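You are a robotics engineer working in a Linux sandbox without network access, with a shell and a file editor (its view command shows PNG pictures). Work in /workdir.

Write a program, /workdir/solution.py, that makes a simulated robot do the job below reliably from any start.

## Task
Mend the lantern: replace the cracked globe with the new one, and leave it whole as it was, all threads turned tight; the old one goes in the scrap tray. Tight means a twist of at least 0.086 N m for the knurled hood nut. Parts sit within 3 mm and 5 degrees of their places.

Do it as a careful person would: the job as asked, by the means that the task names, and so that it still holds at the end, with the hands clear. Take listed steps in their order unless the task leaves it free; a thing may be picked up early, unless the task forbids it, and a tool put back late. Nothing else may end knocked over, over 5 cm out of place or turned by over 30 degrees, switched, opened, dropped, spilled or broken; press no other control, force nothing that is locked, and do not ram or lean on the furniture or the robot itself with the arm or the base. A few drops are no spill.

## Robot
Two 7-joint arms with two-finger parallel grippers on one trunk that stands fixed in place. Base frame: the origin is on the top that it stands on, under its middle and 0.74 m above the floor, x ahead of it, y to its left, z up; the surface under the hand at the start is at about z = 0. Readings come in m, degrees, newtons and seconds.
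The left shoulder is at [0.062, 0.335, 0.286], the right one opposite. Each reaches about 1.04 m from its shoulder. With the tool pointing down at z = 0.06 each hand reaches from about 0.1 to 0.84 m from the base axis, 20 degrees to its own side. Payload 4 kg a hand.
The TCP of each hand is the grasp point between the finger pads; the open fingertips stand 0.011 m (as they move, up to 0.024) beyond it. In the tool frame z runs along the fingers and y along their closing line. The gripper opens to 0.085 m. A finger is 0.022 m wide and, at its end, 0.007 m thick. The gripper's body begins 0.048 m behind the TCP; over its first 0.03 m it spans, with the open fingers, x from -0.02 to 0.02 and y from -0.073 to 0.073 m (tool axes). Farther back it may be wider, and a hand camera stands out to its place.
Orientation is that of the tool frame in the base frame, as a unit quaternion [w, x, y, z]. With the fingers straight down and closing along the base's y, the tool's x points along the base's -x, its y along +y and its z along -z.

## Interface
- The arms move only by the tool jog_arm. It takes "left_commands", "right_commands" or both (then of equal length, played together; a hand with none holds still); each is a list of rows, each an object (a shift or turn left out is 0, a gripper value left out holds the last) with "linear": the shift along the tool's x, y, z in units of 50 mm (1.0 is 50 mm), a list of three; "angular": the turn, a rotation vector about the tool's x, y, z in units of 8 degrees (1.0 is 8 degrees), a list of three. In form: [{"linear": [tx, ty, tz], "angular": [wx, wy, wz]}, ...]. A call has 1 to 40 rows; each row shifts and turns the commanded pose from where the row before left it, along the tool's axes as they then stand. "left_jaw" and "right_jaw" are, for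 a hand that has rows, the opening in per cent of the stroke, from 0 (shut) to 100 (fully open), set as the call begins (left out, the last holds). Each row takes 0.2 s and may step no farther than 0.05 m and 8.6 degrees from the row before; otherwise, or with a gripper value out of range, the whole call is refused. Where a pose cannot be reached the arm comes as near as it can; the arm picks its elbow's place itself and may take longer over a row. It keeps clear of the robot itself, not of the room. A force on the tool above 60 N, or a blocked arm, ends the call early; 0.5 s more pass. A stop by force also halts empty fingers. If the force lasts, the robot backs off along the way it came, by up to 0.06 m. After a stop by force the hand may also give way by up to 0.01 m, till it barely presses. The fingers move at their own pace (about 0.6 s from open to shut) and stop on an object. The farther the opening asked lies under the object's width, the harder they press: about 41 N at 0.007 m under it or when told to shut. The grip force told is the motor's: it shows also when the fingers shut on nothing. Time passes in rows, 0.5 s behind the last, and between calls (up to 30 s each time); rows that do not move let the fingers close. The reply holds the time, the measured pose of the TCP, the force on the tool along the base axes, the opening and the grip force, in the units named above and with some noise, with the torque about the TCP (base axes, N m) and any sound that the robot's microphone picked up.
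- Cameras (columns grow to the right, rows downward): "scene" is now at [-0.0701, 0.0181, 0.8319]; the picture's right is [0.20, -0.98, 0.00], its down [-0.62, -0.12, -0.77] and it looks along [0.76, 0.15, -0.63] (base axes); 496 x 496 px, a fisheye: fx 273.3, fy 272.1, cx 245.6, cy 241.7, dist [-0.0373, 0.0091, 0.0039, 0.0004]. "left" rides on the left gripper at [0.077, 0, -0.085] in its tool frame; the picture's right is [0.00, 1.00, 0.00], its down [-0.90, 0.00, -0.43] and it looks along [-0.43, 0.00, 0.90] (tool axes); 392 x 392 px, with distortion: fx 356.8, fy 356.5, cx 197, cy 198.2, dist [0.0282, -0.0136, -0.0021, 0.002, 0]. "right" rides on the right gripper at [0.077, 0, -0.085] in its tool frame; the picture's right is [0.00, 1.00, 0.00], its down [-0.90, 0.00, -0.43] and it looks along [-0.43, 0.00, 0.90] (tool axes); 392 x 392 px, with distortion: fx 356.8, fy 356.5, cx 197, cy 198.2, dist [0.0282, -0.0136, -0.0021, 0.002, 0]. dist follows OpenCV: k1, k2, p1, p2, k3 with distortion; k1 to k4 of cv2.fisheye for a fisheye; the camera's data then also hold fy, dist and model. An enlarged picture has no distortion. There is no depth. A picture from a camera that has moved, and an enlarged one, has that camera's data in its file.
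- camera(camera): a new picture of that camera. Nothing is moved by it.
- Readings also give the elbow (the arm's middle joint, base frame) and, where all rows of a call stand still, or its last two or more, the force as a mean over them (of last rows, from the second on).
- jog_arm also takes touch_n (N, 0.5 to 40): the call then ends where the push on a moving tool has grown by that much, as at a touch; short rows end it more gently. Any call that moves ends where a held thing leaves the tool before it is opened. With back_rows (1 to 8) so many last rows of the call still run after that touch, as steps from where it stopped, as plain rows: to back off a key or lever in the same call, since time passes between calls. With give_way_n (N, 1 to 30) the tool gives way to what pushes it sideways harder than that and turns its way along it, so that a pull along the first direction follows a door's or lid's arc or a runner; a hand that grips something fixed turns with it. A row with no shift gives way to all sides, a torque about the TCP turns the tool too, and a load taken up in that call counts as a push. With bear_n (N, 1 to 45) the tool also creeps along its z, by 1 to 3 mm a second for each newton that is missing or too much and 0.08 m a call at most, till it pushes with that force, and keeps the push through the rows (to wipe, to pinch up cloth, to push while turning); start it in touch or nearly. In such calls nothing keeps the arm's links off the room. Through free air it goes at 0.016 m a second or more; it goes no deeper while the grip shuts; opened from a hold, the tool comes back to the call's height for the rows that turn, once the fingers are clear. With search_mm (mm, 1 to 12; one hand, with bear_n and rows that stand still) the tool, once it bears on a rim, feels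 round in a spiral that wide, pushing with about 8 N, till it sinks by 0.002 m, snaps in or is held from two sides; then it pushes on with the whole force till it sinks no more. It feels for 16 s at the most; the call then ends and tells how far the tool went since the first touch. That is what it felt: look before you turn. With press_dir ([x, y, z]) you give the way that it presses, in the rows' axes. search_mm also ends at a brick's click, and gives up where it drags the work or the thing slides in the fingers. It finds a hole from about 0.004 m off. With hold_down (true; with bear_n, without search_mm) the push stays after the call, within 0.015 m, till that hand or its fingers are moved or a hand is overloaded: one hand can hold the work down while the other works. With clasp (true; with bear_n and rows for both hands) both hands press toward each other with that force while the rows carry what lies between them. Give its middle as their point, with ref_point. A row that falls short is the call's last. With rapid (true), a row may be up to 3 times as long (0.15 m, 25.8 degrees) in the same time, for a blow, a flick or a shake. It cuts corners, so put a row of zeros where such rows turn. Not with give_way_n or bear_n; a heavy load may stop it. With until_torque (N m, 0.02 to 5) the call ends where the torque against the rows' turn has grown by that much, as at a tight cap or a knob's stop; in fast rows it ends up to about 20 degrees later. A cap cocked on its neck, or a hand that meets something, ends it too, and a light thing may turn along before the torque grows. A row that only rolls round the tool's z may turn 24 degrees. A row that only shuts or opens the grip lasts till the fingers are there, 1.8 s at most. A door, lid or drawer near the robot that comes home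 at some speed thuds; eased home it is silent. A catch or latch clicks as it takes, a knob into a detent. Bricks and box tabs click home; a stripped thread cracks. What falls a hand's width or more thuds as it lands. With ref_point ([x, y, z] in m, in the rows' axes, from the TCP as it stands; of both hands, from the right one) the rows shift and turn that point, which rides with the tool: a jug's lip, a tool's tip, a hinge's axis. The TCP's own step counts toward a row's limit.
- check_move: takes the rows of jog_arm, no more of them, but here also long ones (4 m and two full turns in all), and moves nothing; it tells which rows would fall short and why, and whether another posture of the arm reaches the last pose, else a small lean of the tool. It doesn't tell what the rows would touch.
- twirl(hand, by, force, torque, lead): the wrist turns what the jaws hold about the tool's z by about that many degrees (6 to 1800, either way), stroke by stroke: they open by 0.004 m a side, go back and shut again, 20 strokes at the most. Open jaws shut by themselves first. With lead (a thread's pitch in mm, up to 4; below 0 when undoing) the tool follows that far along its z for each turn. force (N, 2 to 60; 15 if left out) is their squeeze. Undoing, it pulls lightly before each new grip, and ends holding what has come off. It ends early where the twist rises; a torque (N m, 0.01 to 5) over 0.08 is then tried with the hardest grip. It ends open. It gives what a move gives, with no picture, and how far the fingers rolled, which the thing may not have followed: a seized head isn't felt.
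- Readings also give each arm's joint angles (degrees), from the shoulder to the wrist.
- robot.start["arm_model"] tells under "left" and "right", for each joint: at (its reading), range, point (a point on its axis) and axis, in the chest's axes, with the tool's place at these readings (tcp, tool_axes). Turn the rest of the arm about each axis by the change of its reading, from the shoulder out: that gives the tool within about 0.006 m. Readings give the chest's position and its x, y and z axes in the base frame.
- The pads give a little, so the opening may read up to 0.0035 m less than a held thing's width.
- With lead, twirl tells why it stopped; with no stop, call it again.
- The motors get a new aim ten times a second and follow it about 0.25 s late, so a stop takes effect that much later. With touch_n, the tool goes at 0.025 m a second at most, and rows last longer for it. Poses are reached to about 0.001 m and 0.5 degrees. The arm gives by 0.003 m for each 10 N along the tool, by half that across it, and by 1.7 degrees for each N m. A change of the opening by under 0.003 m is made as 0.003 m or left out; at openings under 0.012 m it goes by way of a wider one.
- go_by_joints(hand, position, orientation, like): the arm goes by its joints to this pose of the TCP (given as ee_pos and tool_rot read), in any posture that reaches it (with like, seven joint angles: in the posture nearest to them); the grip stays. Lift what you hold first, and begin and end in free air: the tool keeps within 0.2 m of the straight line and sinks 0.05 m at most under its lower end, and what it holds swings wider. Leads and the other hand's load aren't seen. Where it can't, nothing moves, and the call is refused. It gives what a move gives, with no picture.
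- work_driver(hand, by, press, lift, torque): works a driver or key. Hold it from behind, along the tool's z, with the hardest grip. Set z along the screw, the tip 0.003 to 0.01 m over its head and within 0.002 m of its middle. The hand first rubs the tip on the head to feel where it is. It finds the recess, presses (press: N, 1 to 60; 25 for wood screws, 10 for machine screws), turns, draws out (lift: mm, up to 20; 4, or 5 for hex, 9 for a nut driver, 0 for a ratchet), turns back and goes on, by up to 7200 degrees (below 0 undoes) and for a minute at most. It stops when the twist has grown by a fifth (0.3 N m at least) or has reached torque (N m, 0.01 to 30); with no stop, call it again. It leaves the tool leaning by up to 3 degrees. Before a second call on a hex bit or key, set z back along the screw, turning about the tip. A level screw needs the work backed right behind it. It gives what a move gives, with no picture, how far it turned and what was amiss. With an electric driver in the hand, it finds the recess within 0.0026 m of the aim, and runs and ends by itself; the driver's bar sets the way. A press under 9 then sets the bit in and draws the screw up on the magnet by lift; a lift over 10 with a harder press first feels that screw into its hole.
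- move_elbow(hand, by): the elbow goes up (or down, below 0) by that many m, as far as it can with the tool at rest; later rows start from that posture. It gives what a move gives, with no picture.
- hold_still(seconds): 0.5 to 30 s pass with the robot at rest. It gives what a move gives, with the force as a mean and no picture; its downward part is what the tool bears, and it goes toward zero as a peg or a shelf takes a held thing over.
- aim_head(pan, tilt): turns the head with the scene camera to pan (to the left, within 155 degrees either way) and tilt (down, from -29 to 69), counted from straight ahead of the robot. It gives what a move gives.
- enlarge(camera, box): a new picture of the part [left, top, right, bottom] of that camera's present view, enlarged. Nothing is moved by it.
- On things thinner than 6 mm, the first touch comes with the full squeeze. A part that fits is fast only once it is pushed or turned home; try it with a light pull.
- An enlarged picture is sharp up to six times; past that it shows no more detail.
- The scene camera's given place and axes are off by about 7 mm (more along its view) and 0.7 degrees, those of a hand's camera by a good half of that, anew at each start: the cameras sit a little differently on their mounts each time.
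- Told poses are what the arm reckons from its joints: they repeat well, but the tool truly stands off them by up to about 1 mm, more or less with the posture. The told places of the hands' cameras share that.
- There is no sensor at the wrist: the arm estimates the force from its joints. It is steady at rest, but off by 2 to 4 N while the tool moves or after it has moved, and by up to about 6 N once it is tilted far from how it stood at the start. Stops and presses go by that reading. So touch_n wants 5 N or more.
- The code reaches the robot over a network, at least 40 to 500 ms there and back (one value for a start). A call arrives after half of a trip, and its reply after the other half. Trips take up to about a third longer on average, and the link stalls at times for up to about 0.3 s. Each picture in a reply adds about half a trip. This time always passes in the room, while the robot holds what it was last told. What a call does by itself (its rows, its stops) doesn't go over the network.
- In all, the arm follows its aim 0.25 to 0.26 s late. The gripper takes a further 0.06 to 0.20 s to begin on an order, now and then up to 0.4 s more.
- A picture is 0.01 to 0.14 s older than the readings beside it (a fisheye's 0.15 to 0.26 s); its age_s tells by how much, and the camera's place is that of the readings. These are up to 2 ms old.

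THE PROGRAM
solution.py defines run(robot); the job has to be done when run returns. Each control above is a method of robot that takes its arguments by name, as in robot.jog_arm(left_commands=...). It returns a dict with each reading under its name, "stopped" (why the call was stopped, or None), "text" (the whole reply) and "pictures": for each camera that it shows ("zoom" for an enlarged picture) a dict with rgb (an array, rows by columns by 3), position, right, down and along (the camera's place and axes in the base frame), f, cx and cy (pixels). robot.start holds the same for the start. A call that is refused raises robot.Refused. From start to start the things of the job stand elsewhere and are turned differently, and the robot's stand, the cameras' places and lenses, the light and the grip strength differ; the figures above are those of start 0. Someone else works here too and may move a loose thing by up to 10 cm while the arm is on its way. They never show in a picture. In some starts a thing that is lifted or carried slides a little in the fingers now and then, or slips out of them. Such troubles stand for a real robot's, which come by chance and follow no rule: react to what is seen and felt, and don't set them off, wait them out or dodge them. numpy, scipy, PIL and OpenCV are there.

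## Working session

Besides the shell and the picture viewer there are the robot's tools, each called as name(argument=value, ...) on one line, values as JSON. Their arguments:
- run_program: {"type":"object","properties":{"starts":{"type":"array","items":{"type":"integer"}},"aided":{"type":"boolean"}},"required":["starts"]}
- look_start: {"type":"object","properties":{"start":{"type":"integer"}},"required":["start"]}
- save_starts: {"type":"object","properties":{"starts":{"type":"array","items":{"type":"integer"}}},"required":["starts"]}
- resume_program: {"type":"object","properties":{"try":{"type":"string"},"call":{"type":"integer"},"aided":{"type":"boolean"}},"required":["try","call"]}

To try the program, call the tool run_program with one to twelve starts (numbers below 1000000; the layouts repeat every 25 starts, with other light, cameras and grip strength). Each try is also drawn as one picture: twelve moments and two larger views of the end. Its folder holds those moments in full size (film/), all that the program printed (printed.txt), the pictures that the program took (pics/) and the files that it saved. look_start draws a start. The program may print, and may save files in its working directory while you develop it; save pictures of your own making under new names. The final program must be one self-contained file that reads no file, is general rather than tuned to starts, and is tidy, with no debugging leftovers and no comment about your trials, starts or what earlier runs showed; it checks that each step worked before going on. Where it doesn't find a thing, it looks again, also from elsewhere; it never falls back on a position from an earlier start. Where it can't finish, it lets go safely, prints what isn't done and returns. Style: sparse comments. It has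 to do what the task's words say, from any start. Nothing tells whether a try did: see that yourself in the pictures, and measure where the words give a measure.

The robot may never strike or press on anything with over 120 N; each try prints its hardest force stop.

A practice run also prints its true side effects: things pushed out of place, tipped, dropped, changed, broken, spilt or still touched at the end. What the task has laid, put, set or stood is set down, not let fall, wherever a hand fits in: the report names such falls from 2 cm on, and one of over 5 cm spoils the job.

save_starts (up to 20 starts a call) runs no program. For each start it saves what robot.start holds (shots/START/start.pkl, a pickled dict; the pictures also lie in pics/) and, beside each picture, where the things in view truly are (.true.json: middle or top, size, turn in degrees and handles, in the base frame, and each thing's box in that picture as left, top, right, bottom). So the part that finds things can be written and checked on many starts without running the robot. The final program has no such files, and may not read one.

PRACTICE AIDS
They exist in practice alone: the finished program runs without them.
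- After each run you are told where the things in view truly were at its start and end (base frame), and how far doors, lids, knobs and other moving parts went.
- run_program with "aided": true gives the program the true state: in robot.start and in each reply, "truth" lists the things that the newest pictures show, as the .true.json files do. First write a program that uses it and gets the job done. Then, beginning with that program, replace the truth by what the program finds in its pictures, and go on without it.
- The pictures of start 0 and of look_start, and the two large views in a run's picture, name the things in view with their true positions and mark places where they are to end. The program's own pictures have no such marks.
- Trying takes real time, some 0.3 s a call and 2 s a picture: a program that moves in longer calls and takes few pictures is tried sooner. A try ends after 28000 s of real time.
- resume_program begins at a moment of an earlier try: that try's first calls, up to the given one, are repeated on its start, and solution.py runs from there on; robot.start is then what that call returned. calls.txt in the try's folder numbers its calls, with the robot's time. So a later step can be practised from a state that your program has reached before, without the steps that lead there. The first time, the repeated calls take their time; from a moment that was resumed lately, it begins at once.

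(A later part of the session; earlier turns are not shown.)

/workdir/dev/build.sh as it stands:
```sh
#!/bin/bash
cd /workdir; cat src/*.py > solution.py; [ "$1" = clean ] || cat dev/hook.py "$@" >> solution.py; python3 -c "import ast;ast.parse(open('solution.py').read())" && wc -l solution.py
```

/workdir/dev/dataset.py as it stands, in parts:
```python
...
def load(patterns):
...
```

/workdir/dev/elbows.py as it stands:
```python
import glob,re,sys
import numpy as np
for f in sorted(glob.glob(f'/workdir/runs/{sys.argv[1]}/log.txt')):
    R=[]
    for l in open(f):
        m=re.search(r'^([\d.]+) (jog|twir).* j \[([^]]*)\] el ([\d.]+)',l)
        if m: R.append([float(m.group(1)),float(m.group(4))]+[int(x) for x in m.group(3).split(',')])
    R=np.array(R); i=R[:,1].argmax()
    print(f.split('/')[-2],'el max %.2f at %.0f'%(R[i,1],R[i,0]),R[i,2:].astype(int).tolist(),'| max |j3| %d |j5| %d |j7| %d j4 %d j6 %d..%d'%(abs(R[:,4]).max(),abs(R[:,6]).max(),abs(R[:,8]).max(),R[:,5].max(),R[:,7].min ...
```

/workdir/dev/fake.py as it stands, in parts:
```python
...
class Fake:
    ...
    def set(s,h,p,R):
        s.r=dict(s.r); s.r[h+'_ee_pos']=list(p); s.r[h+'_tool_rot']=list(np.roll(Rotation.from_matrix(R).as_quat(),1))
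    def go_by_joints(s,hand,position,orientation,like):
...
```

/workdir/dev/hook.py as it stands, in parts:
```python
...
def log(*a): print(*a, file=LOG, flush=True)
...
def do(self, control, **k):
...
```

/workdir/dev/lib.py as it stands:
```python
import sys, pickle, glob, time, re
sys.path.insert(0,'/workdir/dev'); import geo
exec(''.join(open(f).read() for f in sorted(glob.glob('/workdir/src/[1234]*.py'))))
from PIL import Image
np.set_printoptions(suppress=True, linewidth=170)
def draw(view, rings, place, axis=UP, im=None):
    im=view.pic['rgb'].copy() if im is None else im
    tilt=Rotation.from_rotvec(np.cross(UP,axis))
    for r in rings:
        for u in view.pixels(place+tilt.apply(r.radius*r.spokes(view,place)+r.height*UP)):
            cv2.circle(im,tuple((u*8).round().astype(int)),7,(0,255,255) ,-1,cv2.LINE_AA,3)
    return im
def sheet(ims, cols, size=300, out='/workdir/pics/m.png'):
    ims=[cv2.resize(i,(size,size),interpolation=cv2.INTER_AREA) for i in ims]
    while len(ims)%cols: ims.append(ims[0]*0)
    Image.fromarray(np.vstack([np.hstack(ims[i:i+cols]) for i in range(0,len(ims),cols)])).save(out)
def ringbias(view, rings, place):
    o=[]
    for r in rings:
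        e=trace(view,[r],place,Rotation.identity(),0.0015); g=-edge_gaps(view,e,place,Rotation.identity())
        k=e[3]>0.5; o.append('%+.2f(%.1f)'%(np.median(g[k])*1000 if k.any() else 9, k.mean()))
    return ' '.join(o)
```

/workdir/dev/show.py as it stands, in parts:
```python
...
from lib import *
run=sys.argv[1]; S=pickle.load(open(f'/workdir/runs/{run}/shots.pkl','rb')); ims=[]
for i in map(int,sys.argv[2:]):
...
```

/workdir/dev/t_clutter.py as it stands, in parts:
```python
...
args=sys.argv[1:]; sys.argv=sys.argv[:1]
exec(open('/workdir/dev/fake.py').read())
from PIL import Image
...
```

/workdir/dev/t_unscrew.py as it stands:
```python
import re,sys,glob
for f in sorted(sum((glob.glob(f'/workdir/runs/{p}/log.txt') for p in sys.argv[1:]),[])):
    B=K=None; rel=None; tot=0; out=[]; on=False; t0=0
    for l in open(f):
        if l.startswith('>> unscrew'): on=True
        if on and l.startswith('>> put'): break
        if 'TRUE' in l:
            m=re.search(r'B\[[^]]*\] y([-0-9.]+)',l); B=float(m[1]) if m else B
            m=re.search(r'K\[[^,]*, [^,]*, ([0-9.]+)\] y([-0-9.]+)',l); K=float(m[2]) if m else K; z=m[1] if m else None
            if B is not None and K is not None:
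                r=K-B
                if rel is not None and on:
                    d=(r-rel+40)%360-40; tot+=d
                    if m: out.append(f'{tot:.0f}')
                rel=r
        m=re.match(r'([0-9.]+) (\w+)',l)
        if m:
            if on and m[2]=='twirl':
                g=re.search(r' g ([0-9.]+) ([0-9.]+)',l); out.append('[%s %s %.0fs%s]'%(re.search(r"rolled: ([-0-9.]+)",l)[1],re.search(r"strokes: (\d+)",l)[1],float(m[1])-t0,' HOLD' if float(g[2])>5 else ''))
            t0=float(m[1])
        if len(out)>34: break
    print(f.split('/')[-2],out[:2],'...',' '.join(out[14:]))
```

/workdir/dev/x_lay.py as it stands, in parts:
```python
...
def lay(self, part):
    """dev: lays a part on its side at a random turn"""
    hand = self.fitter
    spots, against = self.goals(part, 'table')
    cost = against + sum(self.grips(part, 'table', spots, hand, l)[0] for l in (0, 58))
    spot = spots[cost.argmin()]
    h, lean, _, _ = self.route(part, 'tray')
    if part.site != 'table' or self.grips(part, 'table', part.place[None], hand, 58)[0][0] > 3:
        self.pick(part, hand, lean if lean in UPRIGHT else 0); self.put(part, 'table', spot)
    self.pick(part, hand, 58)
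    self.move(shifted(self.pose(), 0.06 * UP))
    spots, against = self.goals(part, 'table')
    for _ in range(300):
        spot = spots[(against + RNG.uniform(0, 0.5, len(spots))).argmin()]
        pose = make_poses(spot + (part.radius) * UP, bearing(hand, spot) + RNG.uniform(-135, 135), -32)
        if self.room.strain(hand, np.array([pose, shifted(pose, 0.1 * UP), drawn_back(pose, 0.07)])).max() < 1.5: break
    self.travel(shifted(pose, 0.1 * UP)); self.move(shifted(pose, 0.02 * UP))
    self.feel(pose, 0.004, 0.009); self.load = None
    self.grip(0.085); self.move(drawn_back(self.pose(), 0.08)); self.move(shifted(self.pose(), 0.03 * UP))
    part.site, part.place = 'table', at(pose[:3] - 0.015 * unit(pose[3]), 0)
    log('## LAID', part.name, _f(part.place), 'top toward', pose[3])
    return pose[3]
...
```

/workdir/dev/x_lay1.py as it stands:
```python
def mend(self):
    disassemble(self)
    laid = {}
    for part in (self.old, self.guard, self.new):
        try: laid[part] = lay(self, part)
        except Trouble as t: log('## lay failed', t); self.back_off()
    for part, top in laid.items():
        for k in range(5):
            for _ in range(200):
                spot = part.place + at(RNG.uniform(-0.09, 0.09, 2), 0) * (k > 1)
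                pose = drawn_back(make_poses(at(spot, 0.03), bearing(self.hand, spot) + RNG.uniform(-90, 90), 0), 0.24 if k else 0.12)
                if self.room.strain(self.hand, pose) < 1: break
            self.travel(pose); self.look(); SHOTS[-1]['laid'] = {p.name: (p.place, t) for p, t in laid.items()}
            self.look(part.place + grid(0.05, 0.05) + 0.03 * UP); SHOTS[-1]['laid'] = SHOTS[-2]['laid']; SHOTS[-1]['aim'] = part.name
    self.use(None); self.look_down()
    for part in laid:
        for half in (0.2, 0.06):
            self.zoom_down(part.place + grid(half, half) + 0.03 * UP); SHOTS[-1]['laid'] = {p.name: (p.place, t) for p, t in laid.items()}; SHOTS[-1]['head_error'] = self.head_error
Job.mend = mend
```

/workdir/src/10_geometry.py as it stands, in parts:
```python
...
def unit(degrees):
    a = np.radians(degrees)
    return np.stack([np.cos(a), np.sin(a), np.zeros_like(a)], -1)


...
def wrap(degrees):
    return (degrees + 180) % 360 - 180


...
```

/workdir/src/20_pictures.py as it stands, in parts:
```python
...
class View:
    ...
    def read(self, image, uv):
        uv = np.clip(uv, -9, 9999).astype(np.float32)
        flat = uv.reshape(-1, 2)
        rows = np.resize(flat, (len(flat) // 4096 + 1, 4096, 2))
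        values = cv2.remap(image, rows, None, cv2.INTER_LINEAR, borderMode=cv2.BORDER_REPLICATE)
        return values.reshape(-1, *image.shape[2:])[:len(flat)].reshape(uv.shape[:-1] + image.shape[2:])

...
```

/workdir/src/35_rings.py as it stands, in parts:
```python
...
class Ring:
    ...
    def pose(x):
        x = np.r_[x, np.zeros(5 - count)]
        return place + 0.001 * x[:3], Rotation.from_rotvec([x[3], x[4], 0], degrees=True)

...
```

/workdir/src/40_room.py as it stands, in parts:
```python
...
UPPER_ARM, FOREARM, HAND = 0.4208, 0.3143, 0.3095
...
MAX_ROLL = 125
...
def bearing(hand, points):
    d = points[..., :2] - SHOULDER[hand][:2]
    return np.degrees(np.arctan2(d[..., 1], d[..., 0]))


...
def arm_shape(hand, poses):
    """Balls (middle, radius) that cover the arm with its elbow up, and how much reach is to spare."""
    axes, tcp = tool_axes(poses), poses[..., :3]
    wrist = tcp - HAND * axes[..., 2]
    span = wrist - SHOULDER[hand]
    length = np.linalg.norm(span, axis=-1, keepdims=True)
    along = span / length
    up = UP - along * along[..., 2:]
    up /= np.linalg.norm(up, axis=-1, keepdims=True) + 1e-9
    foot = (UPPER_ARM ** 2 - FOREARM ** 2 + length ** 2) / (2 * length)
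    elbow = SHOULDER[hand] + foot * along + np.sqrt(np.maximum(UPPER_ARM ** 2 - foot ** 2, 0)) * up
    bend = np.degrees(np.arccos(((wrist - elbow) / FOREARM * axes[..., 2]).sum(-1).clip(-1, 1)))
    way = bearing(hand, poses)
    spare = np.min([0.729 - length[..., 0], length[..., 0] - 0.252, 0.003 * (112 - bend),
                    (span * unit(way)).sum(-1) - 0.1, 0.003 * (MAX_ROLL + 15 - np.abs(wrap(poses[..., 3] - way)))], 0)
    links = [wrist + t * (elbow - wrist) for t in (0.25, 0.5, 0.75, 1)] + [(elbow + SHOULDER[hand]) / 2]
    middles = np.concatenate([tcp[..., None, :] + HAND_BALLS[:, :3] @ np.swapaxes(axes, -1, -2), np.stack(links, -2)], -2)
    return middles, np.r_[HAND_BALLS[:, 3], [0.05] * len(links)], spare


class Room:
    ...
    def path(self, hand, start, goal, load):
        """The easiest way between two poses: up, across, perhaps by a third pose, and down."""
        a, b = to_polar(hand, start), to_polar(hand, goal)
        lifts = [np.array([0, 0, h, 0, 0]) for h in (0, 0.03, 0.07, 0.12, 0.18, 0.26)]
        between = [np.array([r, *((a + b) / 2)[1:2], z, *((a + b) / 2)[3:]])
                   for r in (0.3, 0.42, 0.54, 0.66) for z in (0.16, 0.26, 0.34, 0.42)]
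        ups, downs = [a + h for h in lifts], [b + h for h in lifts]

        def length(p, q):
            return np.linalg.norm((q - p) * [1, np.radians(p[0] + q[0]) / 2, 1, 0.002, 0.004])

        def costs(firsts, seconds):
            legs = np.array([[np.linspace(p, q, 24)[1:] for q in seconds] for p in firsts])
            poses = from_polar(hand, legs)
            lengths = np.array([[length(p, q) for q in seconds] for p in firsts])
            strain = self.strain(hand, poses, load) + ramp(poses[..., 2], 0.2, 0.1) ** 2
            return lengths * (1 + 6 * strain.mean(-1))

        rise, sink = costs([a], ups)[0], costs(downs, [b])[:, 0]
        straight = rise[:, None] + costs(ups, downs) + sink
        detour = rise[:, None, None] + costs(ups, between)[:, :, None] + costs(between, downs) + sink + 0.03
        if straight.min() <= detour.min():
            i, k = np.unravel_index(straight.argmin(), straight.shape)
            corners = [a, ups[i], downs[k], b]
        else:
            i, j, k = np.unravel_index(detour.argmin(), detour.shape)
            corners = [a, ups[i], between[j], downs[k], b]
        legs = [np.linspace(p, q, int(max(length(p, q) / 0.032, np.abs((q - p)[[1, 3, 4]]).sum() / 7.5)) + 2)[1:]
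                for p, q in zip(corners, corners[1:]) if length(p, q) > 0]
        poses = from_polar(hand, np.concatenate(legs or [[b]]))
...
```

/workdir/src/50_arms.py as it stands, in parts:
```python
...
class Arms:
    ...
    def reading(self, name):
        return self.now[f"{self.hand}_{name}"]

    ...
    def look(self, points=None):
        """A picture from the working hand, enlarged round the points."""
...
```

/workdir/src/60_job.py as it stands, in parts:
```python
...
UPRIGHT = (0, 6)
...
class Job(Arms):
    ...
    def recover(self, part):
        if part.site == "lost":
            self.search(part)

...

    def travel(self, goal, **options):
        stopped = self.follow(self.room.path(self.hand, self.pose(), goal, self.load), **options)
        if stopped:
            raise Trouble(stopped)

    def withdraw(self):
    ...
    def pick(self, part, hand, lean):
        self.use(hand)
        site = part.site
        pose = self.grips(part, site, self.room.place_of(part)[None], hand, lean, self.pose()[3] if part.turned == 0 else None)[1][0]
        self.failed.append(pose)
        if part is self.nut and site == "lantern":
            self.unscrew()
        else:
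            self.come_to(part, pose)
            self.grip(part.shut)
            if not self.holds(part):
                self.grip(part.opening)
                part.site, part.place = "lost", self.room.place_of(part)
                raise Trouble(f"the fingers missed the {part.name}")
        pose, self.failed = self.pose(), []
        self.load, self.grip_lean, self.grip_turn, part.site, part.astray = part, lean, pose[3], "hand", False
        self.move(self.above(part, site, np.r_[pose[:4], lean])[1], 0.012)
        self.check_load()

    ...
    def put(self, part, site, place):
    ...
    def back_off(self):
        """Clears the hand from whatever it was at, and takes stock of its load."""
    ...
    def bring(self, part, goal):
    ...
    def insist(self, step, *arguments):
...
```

View /workdir/pics/m.png

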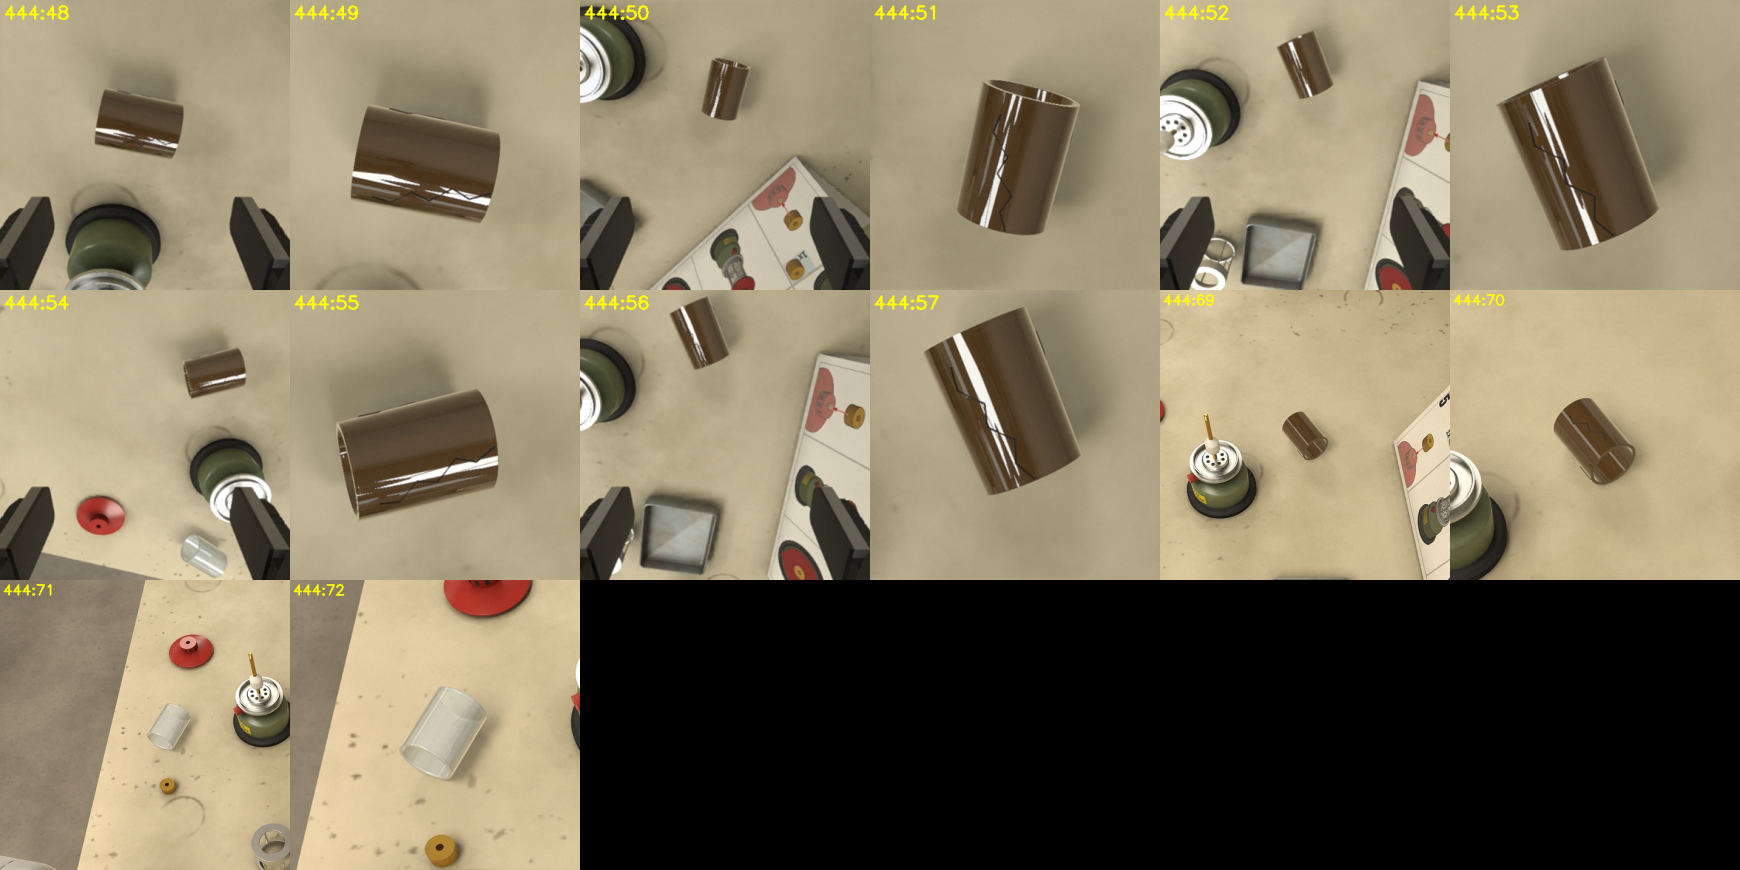

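```bash
cd /workdir && python3 - <<'E'
p='src/40_room.py'
s=open(p).read()
old="""    bend = np.degrees(np.arccos(((wrist - elbow) / FOREARM * axes[..., 2]).sum(-1).clip(-1, 1)))
    way = bearing(hand, poses)
    spare = np.min([0.729 - length[..., 0], length[..., 0] - 0.252, 0.003 * (112 - bend),
                    (span * unit(way)).sum(-1) - 0.1, 0.003 * (MAX_ROLL + 15 - np.abs(wrap(poses[..., 3] - way)))], 0)
"""
new="""    bend = np.arccos(((wrist - elbow) / FOREARM * axes[..., 2]).sum(-1).clip(-1, 1))
    aside = np.abs((np.cross(along, up) * axes[..., 2]).sum(-1))
    way = bearing(hand, poses)
    spare = np.min([0.729 - length[..., 0], length[..., 0] - 0.252, (span * unit(way)).sum(-1) - 0.1,
                    0.17 * (1.955 - bend), 0.8 * np.sin(bend) + 0.045 - aside,
                    0.003 * (MAX_ROLL + 15 - np.abs(wrap(poses[..., 3] - way)))], 0)
"""
assert old in s; s=s.replace(old,new)
old="""        between = [np.array([r, *((a + b) / 2)[1:2], z, *((a + b) / 2)[3:]])
                   for r in (0.3, 0.42, 0.54, 0.66) for z in (0.16, 0.26, 0.34, 0.42)]
"""
new="""        tilts = abs(a[4] - b[4]) > 25  # rolling and tilting at once would flip the wrist
        _, way, _, roll, lean = (a + b) / 2 * [1, 1, 1, not tilts, not tilts]
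        between = [np.array([r, way, z, roll, lean]) for r in (0.3, 0.42, 0.54, 0.66) for z in (0.16, 0.26, 0.34, 0.42)]
"""
assert old in s; s=s.replace(old,new)
s=s.replace("if straight.min() <= detour.min():","if straight.min() <= detour.min() and not (tilts and detour.min() < 5):")
open(p,'w').write(s)
p='src/60_job.py'
s=open(p).read()
old="""    def travel(self, goal, **options):
"""
new="""    def travel(self, goal, **options):
        sag = arm_shape(self.hand, self.pose())[0][-2, 2] - self.reading("elbow")[2]
        if sag > 0.04:
            self.do("move_elbow", hand=self.hand, by=float(sag))
"""
assert old in s; s=s.replace(old,new)
s=s.replace("[None], hand, lean, self.pose()[3] if part.turned == 0 else None)[1][0]","[None], hand, lean)[1][0]")
open(p,'w').write(s)
p='dev/x_lay1.py'
s=open(p).read()
s=s.replace("""        try: laid[part] = lay(self, part)
        except Trouble as t: log('## lay failed', t); self.back_off()""","""        try: laid[part] = self.insist(lay, self, part)
        except Trouble as t: log('## lay failed', t); self.back_off()""").replace("(self.old, self.guard, self.new)","(self.guard, self.old, self.new)")
s=s.replace("            self.travel(pose); self.look()","            try: self.travel(pose)\n            except Trouble: continue\n            self.look()")
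open(p,'w').write(s)
p='dev/x_lay.py'
s=open(p).read()
s=s.replace("    hand = self.fitter\n","    hand = self.fitter\n    if self.load: self.bring(part, 'table')\n    self.recover(part)\n")
s=s.replace("self.pick(part, hand, lean if lean in UPRIGHT else 0); self.put(part, 'table', spot)","self.pick(part, h, lean); self.put(part, 'table', spot)")
open(p,'w').write(s)
p='dev/fake.py'
s=open(p).read()
s=s.replace("s.r[h+'_tool_rot']=list(np.roll(Rotation.from_matrix(R).as_quat(),1))","s.r[h+'_tool_rot']=list(np.roll(Rotation.from_matrix(R).as_quat(),1)); s.r[h+'_elbow']=[0,0,1]")
open(p,'w').write(s)
E
(python3 dev/fake.py 0 1 6 7 8 > /tmp/f1.txt 2>&1 &) ; python3 dev/fake.py 12 13 16 19 22 > /tmp/f2.txt 2>&1; while pgrep -f fake.py >/dev/null; do sleep 2; done; cat /tmp/f1.txt /tmp/f2.txt | grep -v "trying"; dev/build.sh dev/x_lay.py dev/x_lay1.py
```

```text
0  t 260 cpu 7 caddy 9.000 clutter 0 L[0.404 0.038] N[0.413 0.283] T[ 0.365 -0.28 ]
    nut:l0>tab[0.22, 0.1] hoo:l0>tab[0.61, 0.25] gua:l0>tab[0.22, -0.08] cra:l0>tra new:l0>lan gua:l0>lan hoo:l0>lan nut:l0>lan stroke 250
1  t 298 cpu 8 caddy 0.028 clutter 0 L[0.239 0.01 ] N[0.19  0.368] T[ 0.27 -0.37]
    nut:l0>tab[0.33, 0.21] hoo:l0>tab[0.51, 0.3] gua:l0>tab[0.15, -0.18] cra:l6>tra new:l-30>tab[0.33, 0.36] new:l0>lan gua:l0>lan hoo:l0>lan nut:l0>lan stroke 250
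6  t 291 cpu 9 caddy 9.000 clutter 4 L[0.302 0.157] N[0.242 0.313] T[ 0.063 -0.16 ]
    nut:r0>tab[0.12, 0.16] hoo:r0>tab[0.2, -0.01] gua:r0>tab[0.31, -0.33] cra:r0>tab[0.44, 0.14] cra:r-15>tra new:r0>lan gua:r0>lan hoo:r0>lan nut:r0>lan stroke 250
7  t 290 cpu 8 caddy 9.000 clutter 1 L[ 0.558 -0.001] N[ 0.904 -0.097] T[ 0.185 -0.   ]
    nut:l0>tab[0.47, 0.2] hoo:l0>tab[0.62, 0.29] gua:l0>tab[0.29, 0.23] cra:l0>tra new:l50>tab[0.65, 0.14] new:l0>lan gua:l0>lan hoo:l0>lan nut:l0>lan stroke 250
8  t 282 cpu 7 caddy 0.155 clutter 0 L[0.683 0.056] N[0.876 0.07 ] T[ 0.24 -0.01]
    nut:l0>tab[0.56, 0.24] hoo:l6>tab[0.47, 0.09] gua:l6>tab[0.38, 0.3] cra:l6>tra new:l35>tab[0.68, 0.3] new:l6>lan gua:l6>lan hoo:l6>lan nut:l0>lan stroke 250
12  t 289 cpu 8 caddy 9.000 clutter 2 L[0.682 0.144] N[ 0.928 -0.041] T[ 0.19  -0.015]
    nut:l0>tab[0.48, 0.24] hoo:l0>tab[0.45, 0.03] gua:l0>tab[0.3, 0.21] cra:l0>tra new:l50>tab[0.6, 0.27] new:l0>lan gua:l0>lan hoo:l0>lan nut:l0>lan stroke 250
13  t 301 cpu 8 caddy 0.032 clutter 0 L[0.222 0.032] N[0.262 0.358] T[ 0.305 -0.31 ]
    nut:l0>tab[0.45, 0.29] hoo:l0>tab[0.56, 0.41] gua:l0>tab[0.33, 0.23] cra:l0>tra new:l-15>tab[0.32, 0.41] new:l0>lan gua:l0>lan hoo:l0>lan nut:l0>lan stroke 250
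16  t 266 cpu 7 caddy 0.123 clutter 0 L[0.177 0.166] N[0.336 0.355] T[ 0.36  -0.275]
    nut:l0>tab[0.3, -0.02] hoo:l0>tab[0.39, 0.13] gua:l0>tab[0.54, 0.31] cra:l0>tra new:l0>lan gua:l0>lan hoo:l0>lan nut:l0>lan stroke 250
19 (guess) t 151 cpu 4 caddy 9.000 clutter 0 L[0.479 0.133] N[ 0.804 -0.046] T[ 0.23 -0.01]
    nut:l0>tab[0.43, 0.35] hoo:l0>tab[0.61, 0.32] gua:l0>tab[0.28, 0.23] cra:l0>tra FAIL Trouble('no hand can bring the new globe to the lantern')
22  t 293 cpu 8 caddy 0.146 clutter 2 L[ 0.681 -0.123] N[ 0.858 -0.113] T[0.519 0.042]
    nut:r0>tab[0.67, -0.33] hoo:r0>tab[0.26, 0.19] gua:r0>tab[0.32, 0.04] cra:r0>tra new:r22>tab[0.41, 0.19] new:r0>lan gua:r0>lan hoo:r0>lan nut:r0>lan stroke 250
1420 solution.py
```

run_program(starts=[450,452,455,468], aided=true)

```text
start 450: the program ran to its end; ended at 814 s after 331 calls; force stops 0; side effects: none; picture: runs/028_start450/film.png
truly, at the start (base frame, m): lantern burner middle [0.404, 0.038, 0.089], turned -91.0 degrees; new globe middle [0.413, 0.283, 0.033], turned 56.0 degrees; globe guard middle [0.404, 0.038, 0.11], turned -91.0 degrees; lantern hood middle [0.404, 0.038, 0.155], turned -91.0 degrees; knurled hood nut middle [0.404, 0.038, 0.175], turned -91.0 degrees; cracked globe middle [0.404, 0.038, 0.109], turned -91.0 degrees; scrap tray top [0.36, -0.27, 0.004], turned -90.0 degrees; lantern leaflet middle [0.657, -0.129, 0.133], turned -98.0 degrees; scrap tray middle [0.36, -0.27, 0.013], turned -90.0 degrees
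truly, at the end (base frame, m): lantern burner middle [0.402, 0.038, 0.089], turned 130.0 degrees; new globe middle [0.26, 0.323, 0.025], turned 56.0 degrees; globe guard middle [0.12, 0.471, 0.031], turned 72.0 degrees; lantern hood middle [0.602, 0.283, 0.014], turned 130.0 degrees; knurled hood nut middle [0.212, 0.105, 0.007], turned 91.0 degrees; cracked globe middle [0.402, 0.038, 0.109], turned 128.0 degrees; scrap tray top [0.36, -0.27, 0.004], turned -90.0 degrees
truly, parts that move: starch caddy lid turns from 0 (shut) to 105 (open) degrees: -0 at the start, -0 to -0 on the way, -0 at the end
trying again: the nut has slipped out
trying again: stopped in row 22 (left hand): the held thing left the tool; the commanded pose is now the measured one
trying again: the guard is not where it was
trying again: the guard is not where it was
trying again: the guard is not where it was
trying again: the guard is not where it was
trying again: the fingers met something over the guard
trying again: the arm fell short
trying again: the arm fell short
trying again: the arm fell short
trying again: the arm fell short
trying again: the arm fell short
trying again: the arm fell short
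trying again: the new globe is not between the fingers
trying again: the new globe is not between the fingers
trying again: the new globe is not between the fingers
trying again: the new globe is not between the fingers
trying again: the new globe is not between the fingers

start 452: the program ran to its end; ended at 638 s after 279 calls; force stops 0; side effects: none; picture: runs/028_start452/film.png
truly, at the start (base frame, m): lantern burner middle [0.417, 0.054, 0.089], turned 44.0 degrees; new globe middle [0.254, -0.088, 0.033], turned -116.0 degrees; globe guard middle [0.417, 0.054, 0.11], turned 44.0 degrees; lantern hood middle [0.417, 0.054, 0.155], turned 44.0 degrees; knurled hood nut middle [0.417, 0.054, 0.175], turned 44.0 degrees; cracked globe middle [0.417, 0.054, 0.109], turned 44.0 degrees; scrap tray top [0.72, 0.01, 0.004], turned 0.0 degrees; lantern leaflet middle [0.563, 0.312, 0.133], turned 5.0 degrees
truly, at the end (base frame, m): lantern burner middle [0.417, 0.054, 0.089], turned 43.0 degrees; new globe middle [0.22, -0.095, 0.025], turned -54.0 degrees; globe guard middle [0.235, 0.262, 0.031], turned -2.0 degrees; lantern hood middle [0.41, -0.172, 0.014], turned 43.0 degrees; knurled hood nut middle [0.2, 0.097, 0.007], turned 128.0 degrees; cracked globe middle [0.185, -0.233, 0.025], turned 96.0 degrees; scrap tray top [0.72, 0.01, 0.004], turned 0.0 degrees
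truly, parts that move: starch caddy lid turns from 0 (shut) to 105 (open) degrees: -0 at the start, -0 to -0 on the way, -0 at the end
trying again: no clear way

start 455: the program ran to its end; ended at 561 s after 251 calls; force stops 0; side effects: none; picture: runs/028_start455/film.png
truly, at the start (base frame, m): lantern burner middle [0.674, 0.129, 0.089], turned -162.0 degrees; new globe middle [0.657, -0.02, 0.033], turned -129.0 degrees; globe guard middle [0.674, 0.129, 0.11], turned -162.0 degrees; lantern hood middle [0.674, 0.129, 0.155], turned -162.0 degrees; knurled hood nut middle [0.674, 0.129, 0.175], turned -162.0 degrees; cracked globe middle [0.674, 0.129, 0.109], turned -162.0 degrees; scrap tray top [0.18, -0.01, 0.004], turned -180.0 degrees; lantern leaflet middle [0.509, -0.25, 0.133], turned 177.0 degrees; scrap tray middle [0.18, -0.01, 0.013], turned -180.0 degrees
truly, at the end (base frame, m): lantern burner middle [0.674, 0.129, 0.089], turned -162.0 degrees; new globe middle [0.374, 0.111, 0.025], turned 144.0 degrees; globe guard middle [0.282, 0.241, 0.031], turned -111.0 degrees; lantern hood middle [0.475, 0.046, 0.014], turned -161.0 degrees; knurled hood nut middle [0.475, 0.227, 0.007], turned -119.0 degrees; cracked globe middle [0.574, 0.279, 0.025], turned 160.0 degrees; scrap tray top [0.18, -0.01, 0.004], turned -180.0 degrees
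truly, parts that move: starch caddy lid turns from 0 (shut) to 105 (open) degrees: -0 at the start, -0 to -0 on the way, -0 at the end

start 468: the program ran to its end; ended at 613 s after 271 calls; force stops 0; side effects: none; picture: runs/028_start468/film.png
truly, at the start (base frame, m): lantern burner middle [0.29, 0.238, 0.089], turned -69.0 degrees; new globe middle [0.405, 0.36, 0.033], turned 171.0 degrees; globe guard middle [0.29, 0.238, 0.11], turned -69.0 degrees; lantern hood middle [0.29, 0.238, 0.155], turned -69.0 degrees; knurled hood nut middle [0.29, 0.238, 0.175], turned -69.0 degrees; cracked globe middle [0.29, 0.238, 0.109], turned -69.0 degrees; scrap tray top [0.36, -0.27, 0.004], turned -90.0 degrees; starch caddy lid middle [0.31, 0.613, 0.094], turned to -0.0 degrees (shut 0.0, open 105.0); starch caddy middle [0.31, 0.61, 0.045], turned -167.0 degrees; lantern leaflet middle [0.644, -0.103, 0.133], turned -89.0 degrees; scrap tray middle [0.36, -0.27, 0.013], turned -90.0 degrees
truly, at the end (base frame, m): lantern burner middle [0.29, 0.238, 0.089], turned -69.0 degrees; new globe middle [0.435, 0.365, 0.025], turned -46.0 degrees; globe guard middle [0.241, 0.43, 0.031], turned -104.0 degrees; lantern hood middle [0.597, 0.284, 0.014], turned -69.0 degrees; knurled hood nut middle [0.297, 0.014, 0.007], turned -117.0 degrees; cracked globe middle [0.399, 0.06, 0.025], turned 83.0 degrees; scrap tray top [0.36, -0.27, 0.004], turned -90.0 degrees
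truly, parts that move: starch caddy lid turns from 0 (shut) to 105 (open) degrees: -0 at the start, -0 to -0 on the way, -0 at the end
```

```bash
cd /workdir && cat > dev/fmt.sh <<'E'
#!/bin/bash
grep -v '^  pic\|^   fit\|= stroke\|= see\|= feel\|>> use' | sed -e 's/, / /g' -e 's/the commanded pose.*//' -e 's/ j \[[^]]*\] el/ el/' -e 's/jog_a /j/' -e 's/\[0\./[./g' -e 's/ 0\./ ./g' -e 's/ -0\./ -./g' -e 's/(hand [a-z]*) //' -e 's/ (force 20) (lead [-0-9.]*)//' -e 's/the force on the tool changed by as much as was asked/TOUCH/' | cut -c1-${1:-190}
E
chmod +x dev/fmt.sh; python3 dev/t_unscrew.py '028_*' | cut -c1-260; f=runs/028_start450/log.txt; l=$(grep -n '!!' $f | head -1 | cut -d: -f1); sed -n "$((l-62)),$((l+14))p" $f | dev/fmt.sh; echo ...; l=$(grep -n '!!.*fell short' $f | head -1 | cut -d: -f1); sed -n "$((l-22)),$((l+8))p" $f | grep -v '^  pic\|^   fit\|= see' | sed -e 's/ F \[[^]]*\] Tz [-0-9.]*//' -e 's/, / /g'| cut -c1-260; python3 dev/elbows.py '028_*'; grep -c move_ runs/028*/log.txt
```

```text
028_start450 ['37', '[-240.0 2 13s]'] ... 1717 [-240.0 2 13s] 1898 [-240.0 2 13s] 2078 [-240.0 2 11s HOLD] 2257 [-240.0 3 22s] 2259 [-240.0 2 14s] 2441 [-240.0 2 11s HOLD]
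028_start452 ['41', '[-240.0 2 13s]'] ... 1660 [-240.0 2 13s] 1840 [-240.0 2 13s] 2020 [-240.0 2 14s] 2201 [-240.0 2 11s HOLD]
028_start455 ['41', '[-240.0 2 14s]'] ... 1661 [-240.0 2 13s] 1841 [-240.0 2 13s] 2021 [-240.0 2 11s HOLD]
028_start468 ['33', '[-240.0 2 13s]'] ... 1713 [-240.0 2 13s] 1893 [-240.0 2 13s] 2073 [-240.0 2 11s HOLD]
130.5 j30  [.4041 .0382 .1984] [-165.6 .0] F [.0 .3 .5] Tz -.03 g .0407 .0 el .10 
   TRUE K[.404 .038 .177] y-55.0 t0
  = regrip_nut (-165.9119) -> .0026
144.0 twirl 0 ((by -240.0)) [.404 .0376 .199] [74.2 -.0] F [.2 .8 .7] Tz .04 g .038 .1 el .03 ['fingers rolled: -240.0' 'strokes: 2']
151.0 j31  [.404 .038 .1995] [-165.7 .0] F [.9 1.7 .7] Tz -.03 g .038 .0 el .11 
   TRUE K[.404 .038 .178] y-174.0 t0
  = regrip_nut (-165.9119) -> .0034
164.8 twirl 0 ((by -240.0)) [.4041 .0383 .2] [74.6 -.1] F [.2 .8 .5] Tz -.03 g .0405 .1 el .03 ['fingers rolled: -240.0' 'strokes: 2']
171.8 j31  [.4039 .0384 .2004] [-165.6 .1] F [.7 1.2 1.2] Tz -.05 g .0405 .1 el .11 
   TRUE K[.404 .038 .178] y65.0 t0
  = regrip_nut (-165.9119) -> .0039
185.6 twirl 0 ((by -240.0)) [.4043 .0384 .2011] [74.2 -.1] F [1.0 -.1 -.1] Tz -.12 g .0407 .1 el .03 ['fingers rolled: -240.0' 'strokes: 2']
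192.6 j31  [.4046 .0386 .2014] [-165.8 .2] F [-0.6 .6 1.7] Tz -.24 g .0407 .1 el .11 
   TRUE K[.404 .038 .179] y-54.0 t0
194.1 j1  [.4034 .0375 .2004] [-165.8 .2] F [-0.8 1.2 .9] Tz -.25 g .0407 .0 el .11 
  = regrip_nut (-165.9119) -> .0048
207.1 twirl 0 ((by -240.0)) [.4044 .0393 .2011] [74.3 .0] F [.7 .9 .4] Tz .04 g .038 .0 el .03 ['fingers rolled: -240.0' 'strokes: 2']
212.5 j23  [.4045 .0393 .201] [-105.7 .1] F [.3 1.6 .6] Tz .01 g .038 .0 el .07 
   TRUE K[.404 .038 .18] y-174.0 t0
214.1 j1  [.4043 .0384 .2007] [-106.3 -.4] F [-0.5 1.4 -.3] Tz .07 g .038 .0 el .07 
  = regrip_nut (-105.9119) -> .0051
215.7 j3 ((left_jaw 17.65)) [.4042 .0384 .2007] [-106.3 -.4] F [-1.5 2.1 .2] Tz .05 g .0248 36.2 el .07 
218.1 j8  [.4042 .0383 .2005] [-165.6 -.0] F [.5 .9 -.1] Tz -.06 g .0248 36.4 el .11 
230.8 twirl 0 ((by -240.0)) [.404 .038 .2012] [74.2 .1] F [.5 .6 .7] Tz -.06 g .038 .1 el .03 ['fingers rolled: -240.0' 'strokes: 2']
236.2 j23  [.4037 .0379 .2015] [-105.8 -.1] F [.4 .9 .4] Tz -.02 g .038 .0 el .07 
   TRUE K[.404 .038 .18] y7.0 t0
  = regrip_nut (-105.9119) -> .0054
238.5 j3 ((left_jaw 17.65)) [.4042 .0377 .2016] [-105.8 -.1] F [1.7 1.3 .2] Tz .02 g .0248 36.1 el .07 
240.9 j8  [.4038 .038 .2015] [-166.3 .1] F [-2.6 1.4 1.7] Tz -.11 g .0248 35.6 el .11 
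253.9 twirl 0 ((by -240.0)) [.4043 .0388 .2022] [74.2 -.2] F [1.3 .1 .0] Tz .02 g .038 .2 el .03 ['fingers rolled: -240.0' 'strokes: 2']
259.3 j23  [.4047 .0393 .202] [-106.1 .2] F [1.0 1.4 .5] Tz -.06 g .038 .1 el .07 
   TRUE K[.404 .038 .181] y-173.0 t0
260.9 j1  [.4038 .0378 .2019] [-105.4 -.2] F [.9 .6 .7] Tz -.03 g .038 .0 el .07 
  = regrip_nut (-105.9119) -> .0062
262.7 j3 ((left_jaw 17.65)) [.4038 .0375 .2021] [-105.4 -.2] F [1.1 .3 1.1] Tz -.03 g .0253 36.1 el .07 
265.1 j8  [.4035 .0378 .202] [-166.4 -.1] F [-0.5 3.3 2.1] Tz -.07 g .0253 35.6 el .11 
275.9 twirl 0 ((by -240.0)) [.4047 .0387 .2085] [73.5 -.1] F [1.2 .5 -.2] Tz -.08 g .0253 36.2 el .03 ['fingers rolled: -240.0' 'strokes: 2' 'stopped: it has come off its thread and is still
276.9 j1  [.4048 .0391 .2203] [73.4 -.1] F [.2 .9 -1.4] Tz .03 g .0253 .7 el .03 
>> back_off ()
278.9 j3 ((left_jaw 70.59)) [.4048 .0392 .2202] [73.5 -.1] F [.9 1.0 -.8] Tz .07 g .0605 .1 el .03 
280.3 j3  [.4043 .0384 .2549] [73.5 -.1] F [1.2 -.5 .1] Tz -.11 g .0605 .0 el .02 
!! trying again: the nut has slipped out
>> bring (nut table)
>> search (nut)
284.4 j16  [.4053 .0391 .2404] [-40.9 -.1] F [2.1 .5 .6] Tz -.11 g .0605 .1 el .02 
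   TRUE K[.404 .038 .181] y6.0 t0
  = inspect (nut) -> True
  = route (nut table) -> (left 0 table [.2125 .1042 .0])
>> pick (nut left 0)
...
>> back_off ()
600.4 jog_a 3 ((right_jaw 100.0)) [0.1292 0.4547 0.0802] [104.8 21.9] g 0.0851 0.1 j [76 66 -19 42 11 52 19] el 0.04 
601.8 jog_a 6  [0.1321 0.4463 0.1011] [104.6 21.9] g 0.0851 0.1 j [75 64 -20 45 11 53 19] el 0.05 ["right hand out of reach approached as far as the arm can: row 3 (row 3: the arm would meet the robot's body; short by 0.006 m and 0.0 degrees)"]
!! trying again: the fingers met something over the guard
  = route (guard tray) -> (left -30 table [0.2125 -0.0458 0.0])
>> pick (guard left -30)
>> use (left)
604.3 jog_a 26  [0.1319 0.4465 0.1011] [104.8 21.9] g 0.0851 0.1 j [75 64 -20 44 11 53 19] el 0.05 ["right hand out of reach approached as far as the arm can: row 1 (row 1: the arm would meet the robot's body; short by 0.037 m and 3.0 degrees)"]
>> back_off ()
605.7 jog_a 3 ((right_jaw 100.0)) [0.132 0.4465 0.1011] [104.8 21.9] g 0.0851 0.0 j [75 64 -20 44 11 53 19] el 0.05 
606.8 jog_a 4  [0.1319 0.4465 0.1011] [104.8 21.9] g 0.0851 0.0 j [75 64 -20 44 11 53 19] el 0.05 ["right hand out of reach approached as far as the arm can: row 1 (row 1: the arm would meet the robot's body; short by 0.01 m and 0.0 degrees)"]
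## lay failed the arm fell short
>> back_off ()
608.2 jog_a 3 ((right_jaw 100.0)) [0.1319 0.4465 0.1011] [104.8 21.9] g 0.0851 0.2 j [75 64 -20 44 11 53 19] el 0.05 
609.2 jog_a 4  [0.132 0.4465 0.1011] [104.8 21.9] g 0.0851 0.0 j [75 64 -20 44 11 53 19] el 0.05 ["right hand out of reach approached as far as the arm can: row 1 (row 1: the arm would meet the robot's body; short by 0.01 m and 0.0 degrees)"]
  = route (cracked globe tray) -> (left 0 tray [0.3625 -0.2708 0.004])
>> pick (cracked globe left 0)
>> use (left)
610.9 jog_a 26  [0.1319 0.4465 0.1011] [104.8 21.9] g 0.0851 0.1 j [75 64 -20 44 11 53 19] el 0.05 ["right hand out of reach approached as far as the arm can: row 1 (row 1: the arm would meet the robot's body; short by 0.037 m and 3.0 degrees)"]
>> back_off ()
612.3 jog_a 3 ((right_jaw 100.0)) [0.132 0.4465 0.1011] [104.8 21.9] g 0.0851 0.0 j [75 64 -20 44 11 53 19] el 0.05 
613.3 jog_a 4  [0.1319 0.4465 0.1011] [104.8 21.9] g 0.0851 0.0 j [75 64 -20 44 11 53 19] el 0.05 ["right hand out of reach approached as far as the arm can: row 1 (row 1: the arm would meet the robot's body; short by 0.01 m and 0.0 degrees)"]
!! trying again: the arm fell short
  = route (cracked globe tray) -> (left 0 tray [0.3625 -0.2708 0.004])
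>> pick (cracked globe left 0)
>> use (left)
614.9 jog_a 26  [0.1319 0.4465 0.1011] [104.8 21.9] g 0.0851 0.1 j [75 64 -20 44 11 53 19] el 0.05 ["right hand out of reach approached as far as the arm can: row 1 (row 1: the arm would meet the robot's body; short by 0.037 m and 3.0 degrees)"]
>> back_off ()
616.2 jog_a 3 ((right_jaw 100.0)) [0.132 0.4465 0.1011] [104.8 21.9] g 0.0851 0.1 j [75 64 -20 44 11 53 19] el 0.05 
617.3 jog_a 4  [0.1319 0.4465 0.1011] [104.8 21.9] g 0.0851 0.0 j [75 64 -20 44 11 53 19] el 0.05 ["right hand out of reach approached as far as the arm can: row 1 (row 1: the arm would meet the robot's body; short by 0.01 m and 0.0 degrees)"]
!! trying again: the arm fell short
028_start450 el max 0.15 at 558 [-14, -26, 28, 130, 13, 74, 20] | max |j3| 52 |j5| 33 |j7| 116 j4 142 j6 -69..96
028_start452 el max 0.13 at 619 [34, 31, -57, 86, 27, 77, 50] | max |j3| 57 |j5| 47 |j7| 116 j4 144 j6 -70..96
028_start455 el max 0.09 at 494 [49, 41, -25, 109, 47, 65, 22] | max |j3| 26 |j5| 56 |j7| 120 j4 140 j6 -68..95
028_start468 el max 0.08 at 275 [34, 32, -27, 113, 21, 40, -24] | max |j3| 27 |j5| 27 |j7| 128 j4 141 j6 -69..96
runs/028_start450/log.txt:0
runs/028_start452/log.txt:0
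runs/028_start455/log.txt:0
runs/028_start468/log.txt:0
```

```bash
cd /workdir && python3 - <<'E'
import sys; sys.path.insert(0,'dev')
from lib import *
ims=[]
for run in ('028_start450','028_start452','028_start455','028_start468'):
    S=pickle.load(open(f'runs/{run}/shots.pkl','rb'))
    c=[(i,s) for i,s in enumerate(S) if s.get('aim')=='guard']
    if run[-3:]=='450': c=[(i,s) for i,s in enumerate(S) if s['cam']!='scene' and any(f[0]=='GUARD' and 0.3<f[2]<0.8 for f in s.get('fits',[]))][:6]
    else: c=c+[(c[2][0]-1,S[c[2][0]-1])]
    for i,s in c:
        im=s['pic']['rgb'].copy(); cv2.putText(im,f'{run[-3:]}:{i}',(5,25),0,0.8,(255,255,0),2); ims.append(im)
sheet(ims[:30],6,290)
E
```

```text
(no output)
```

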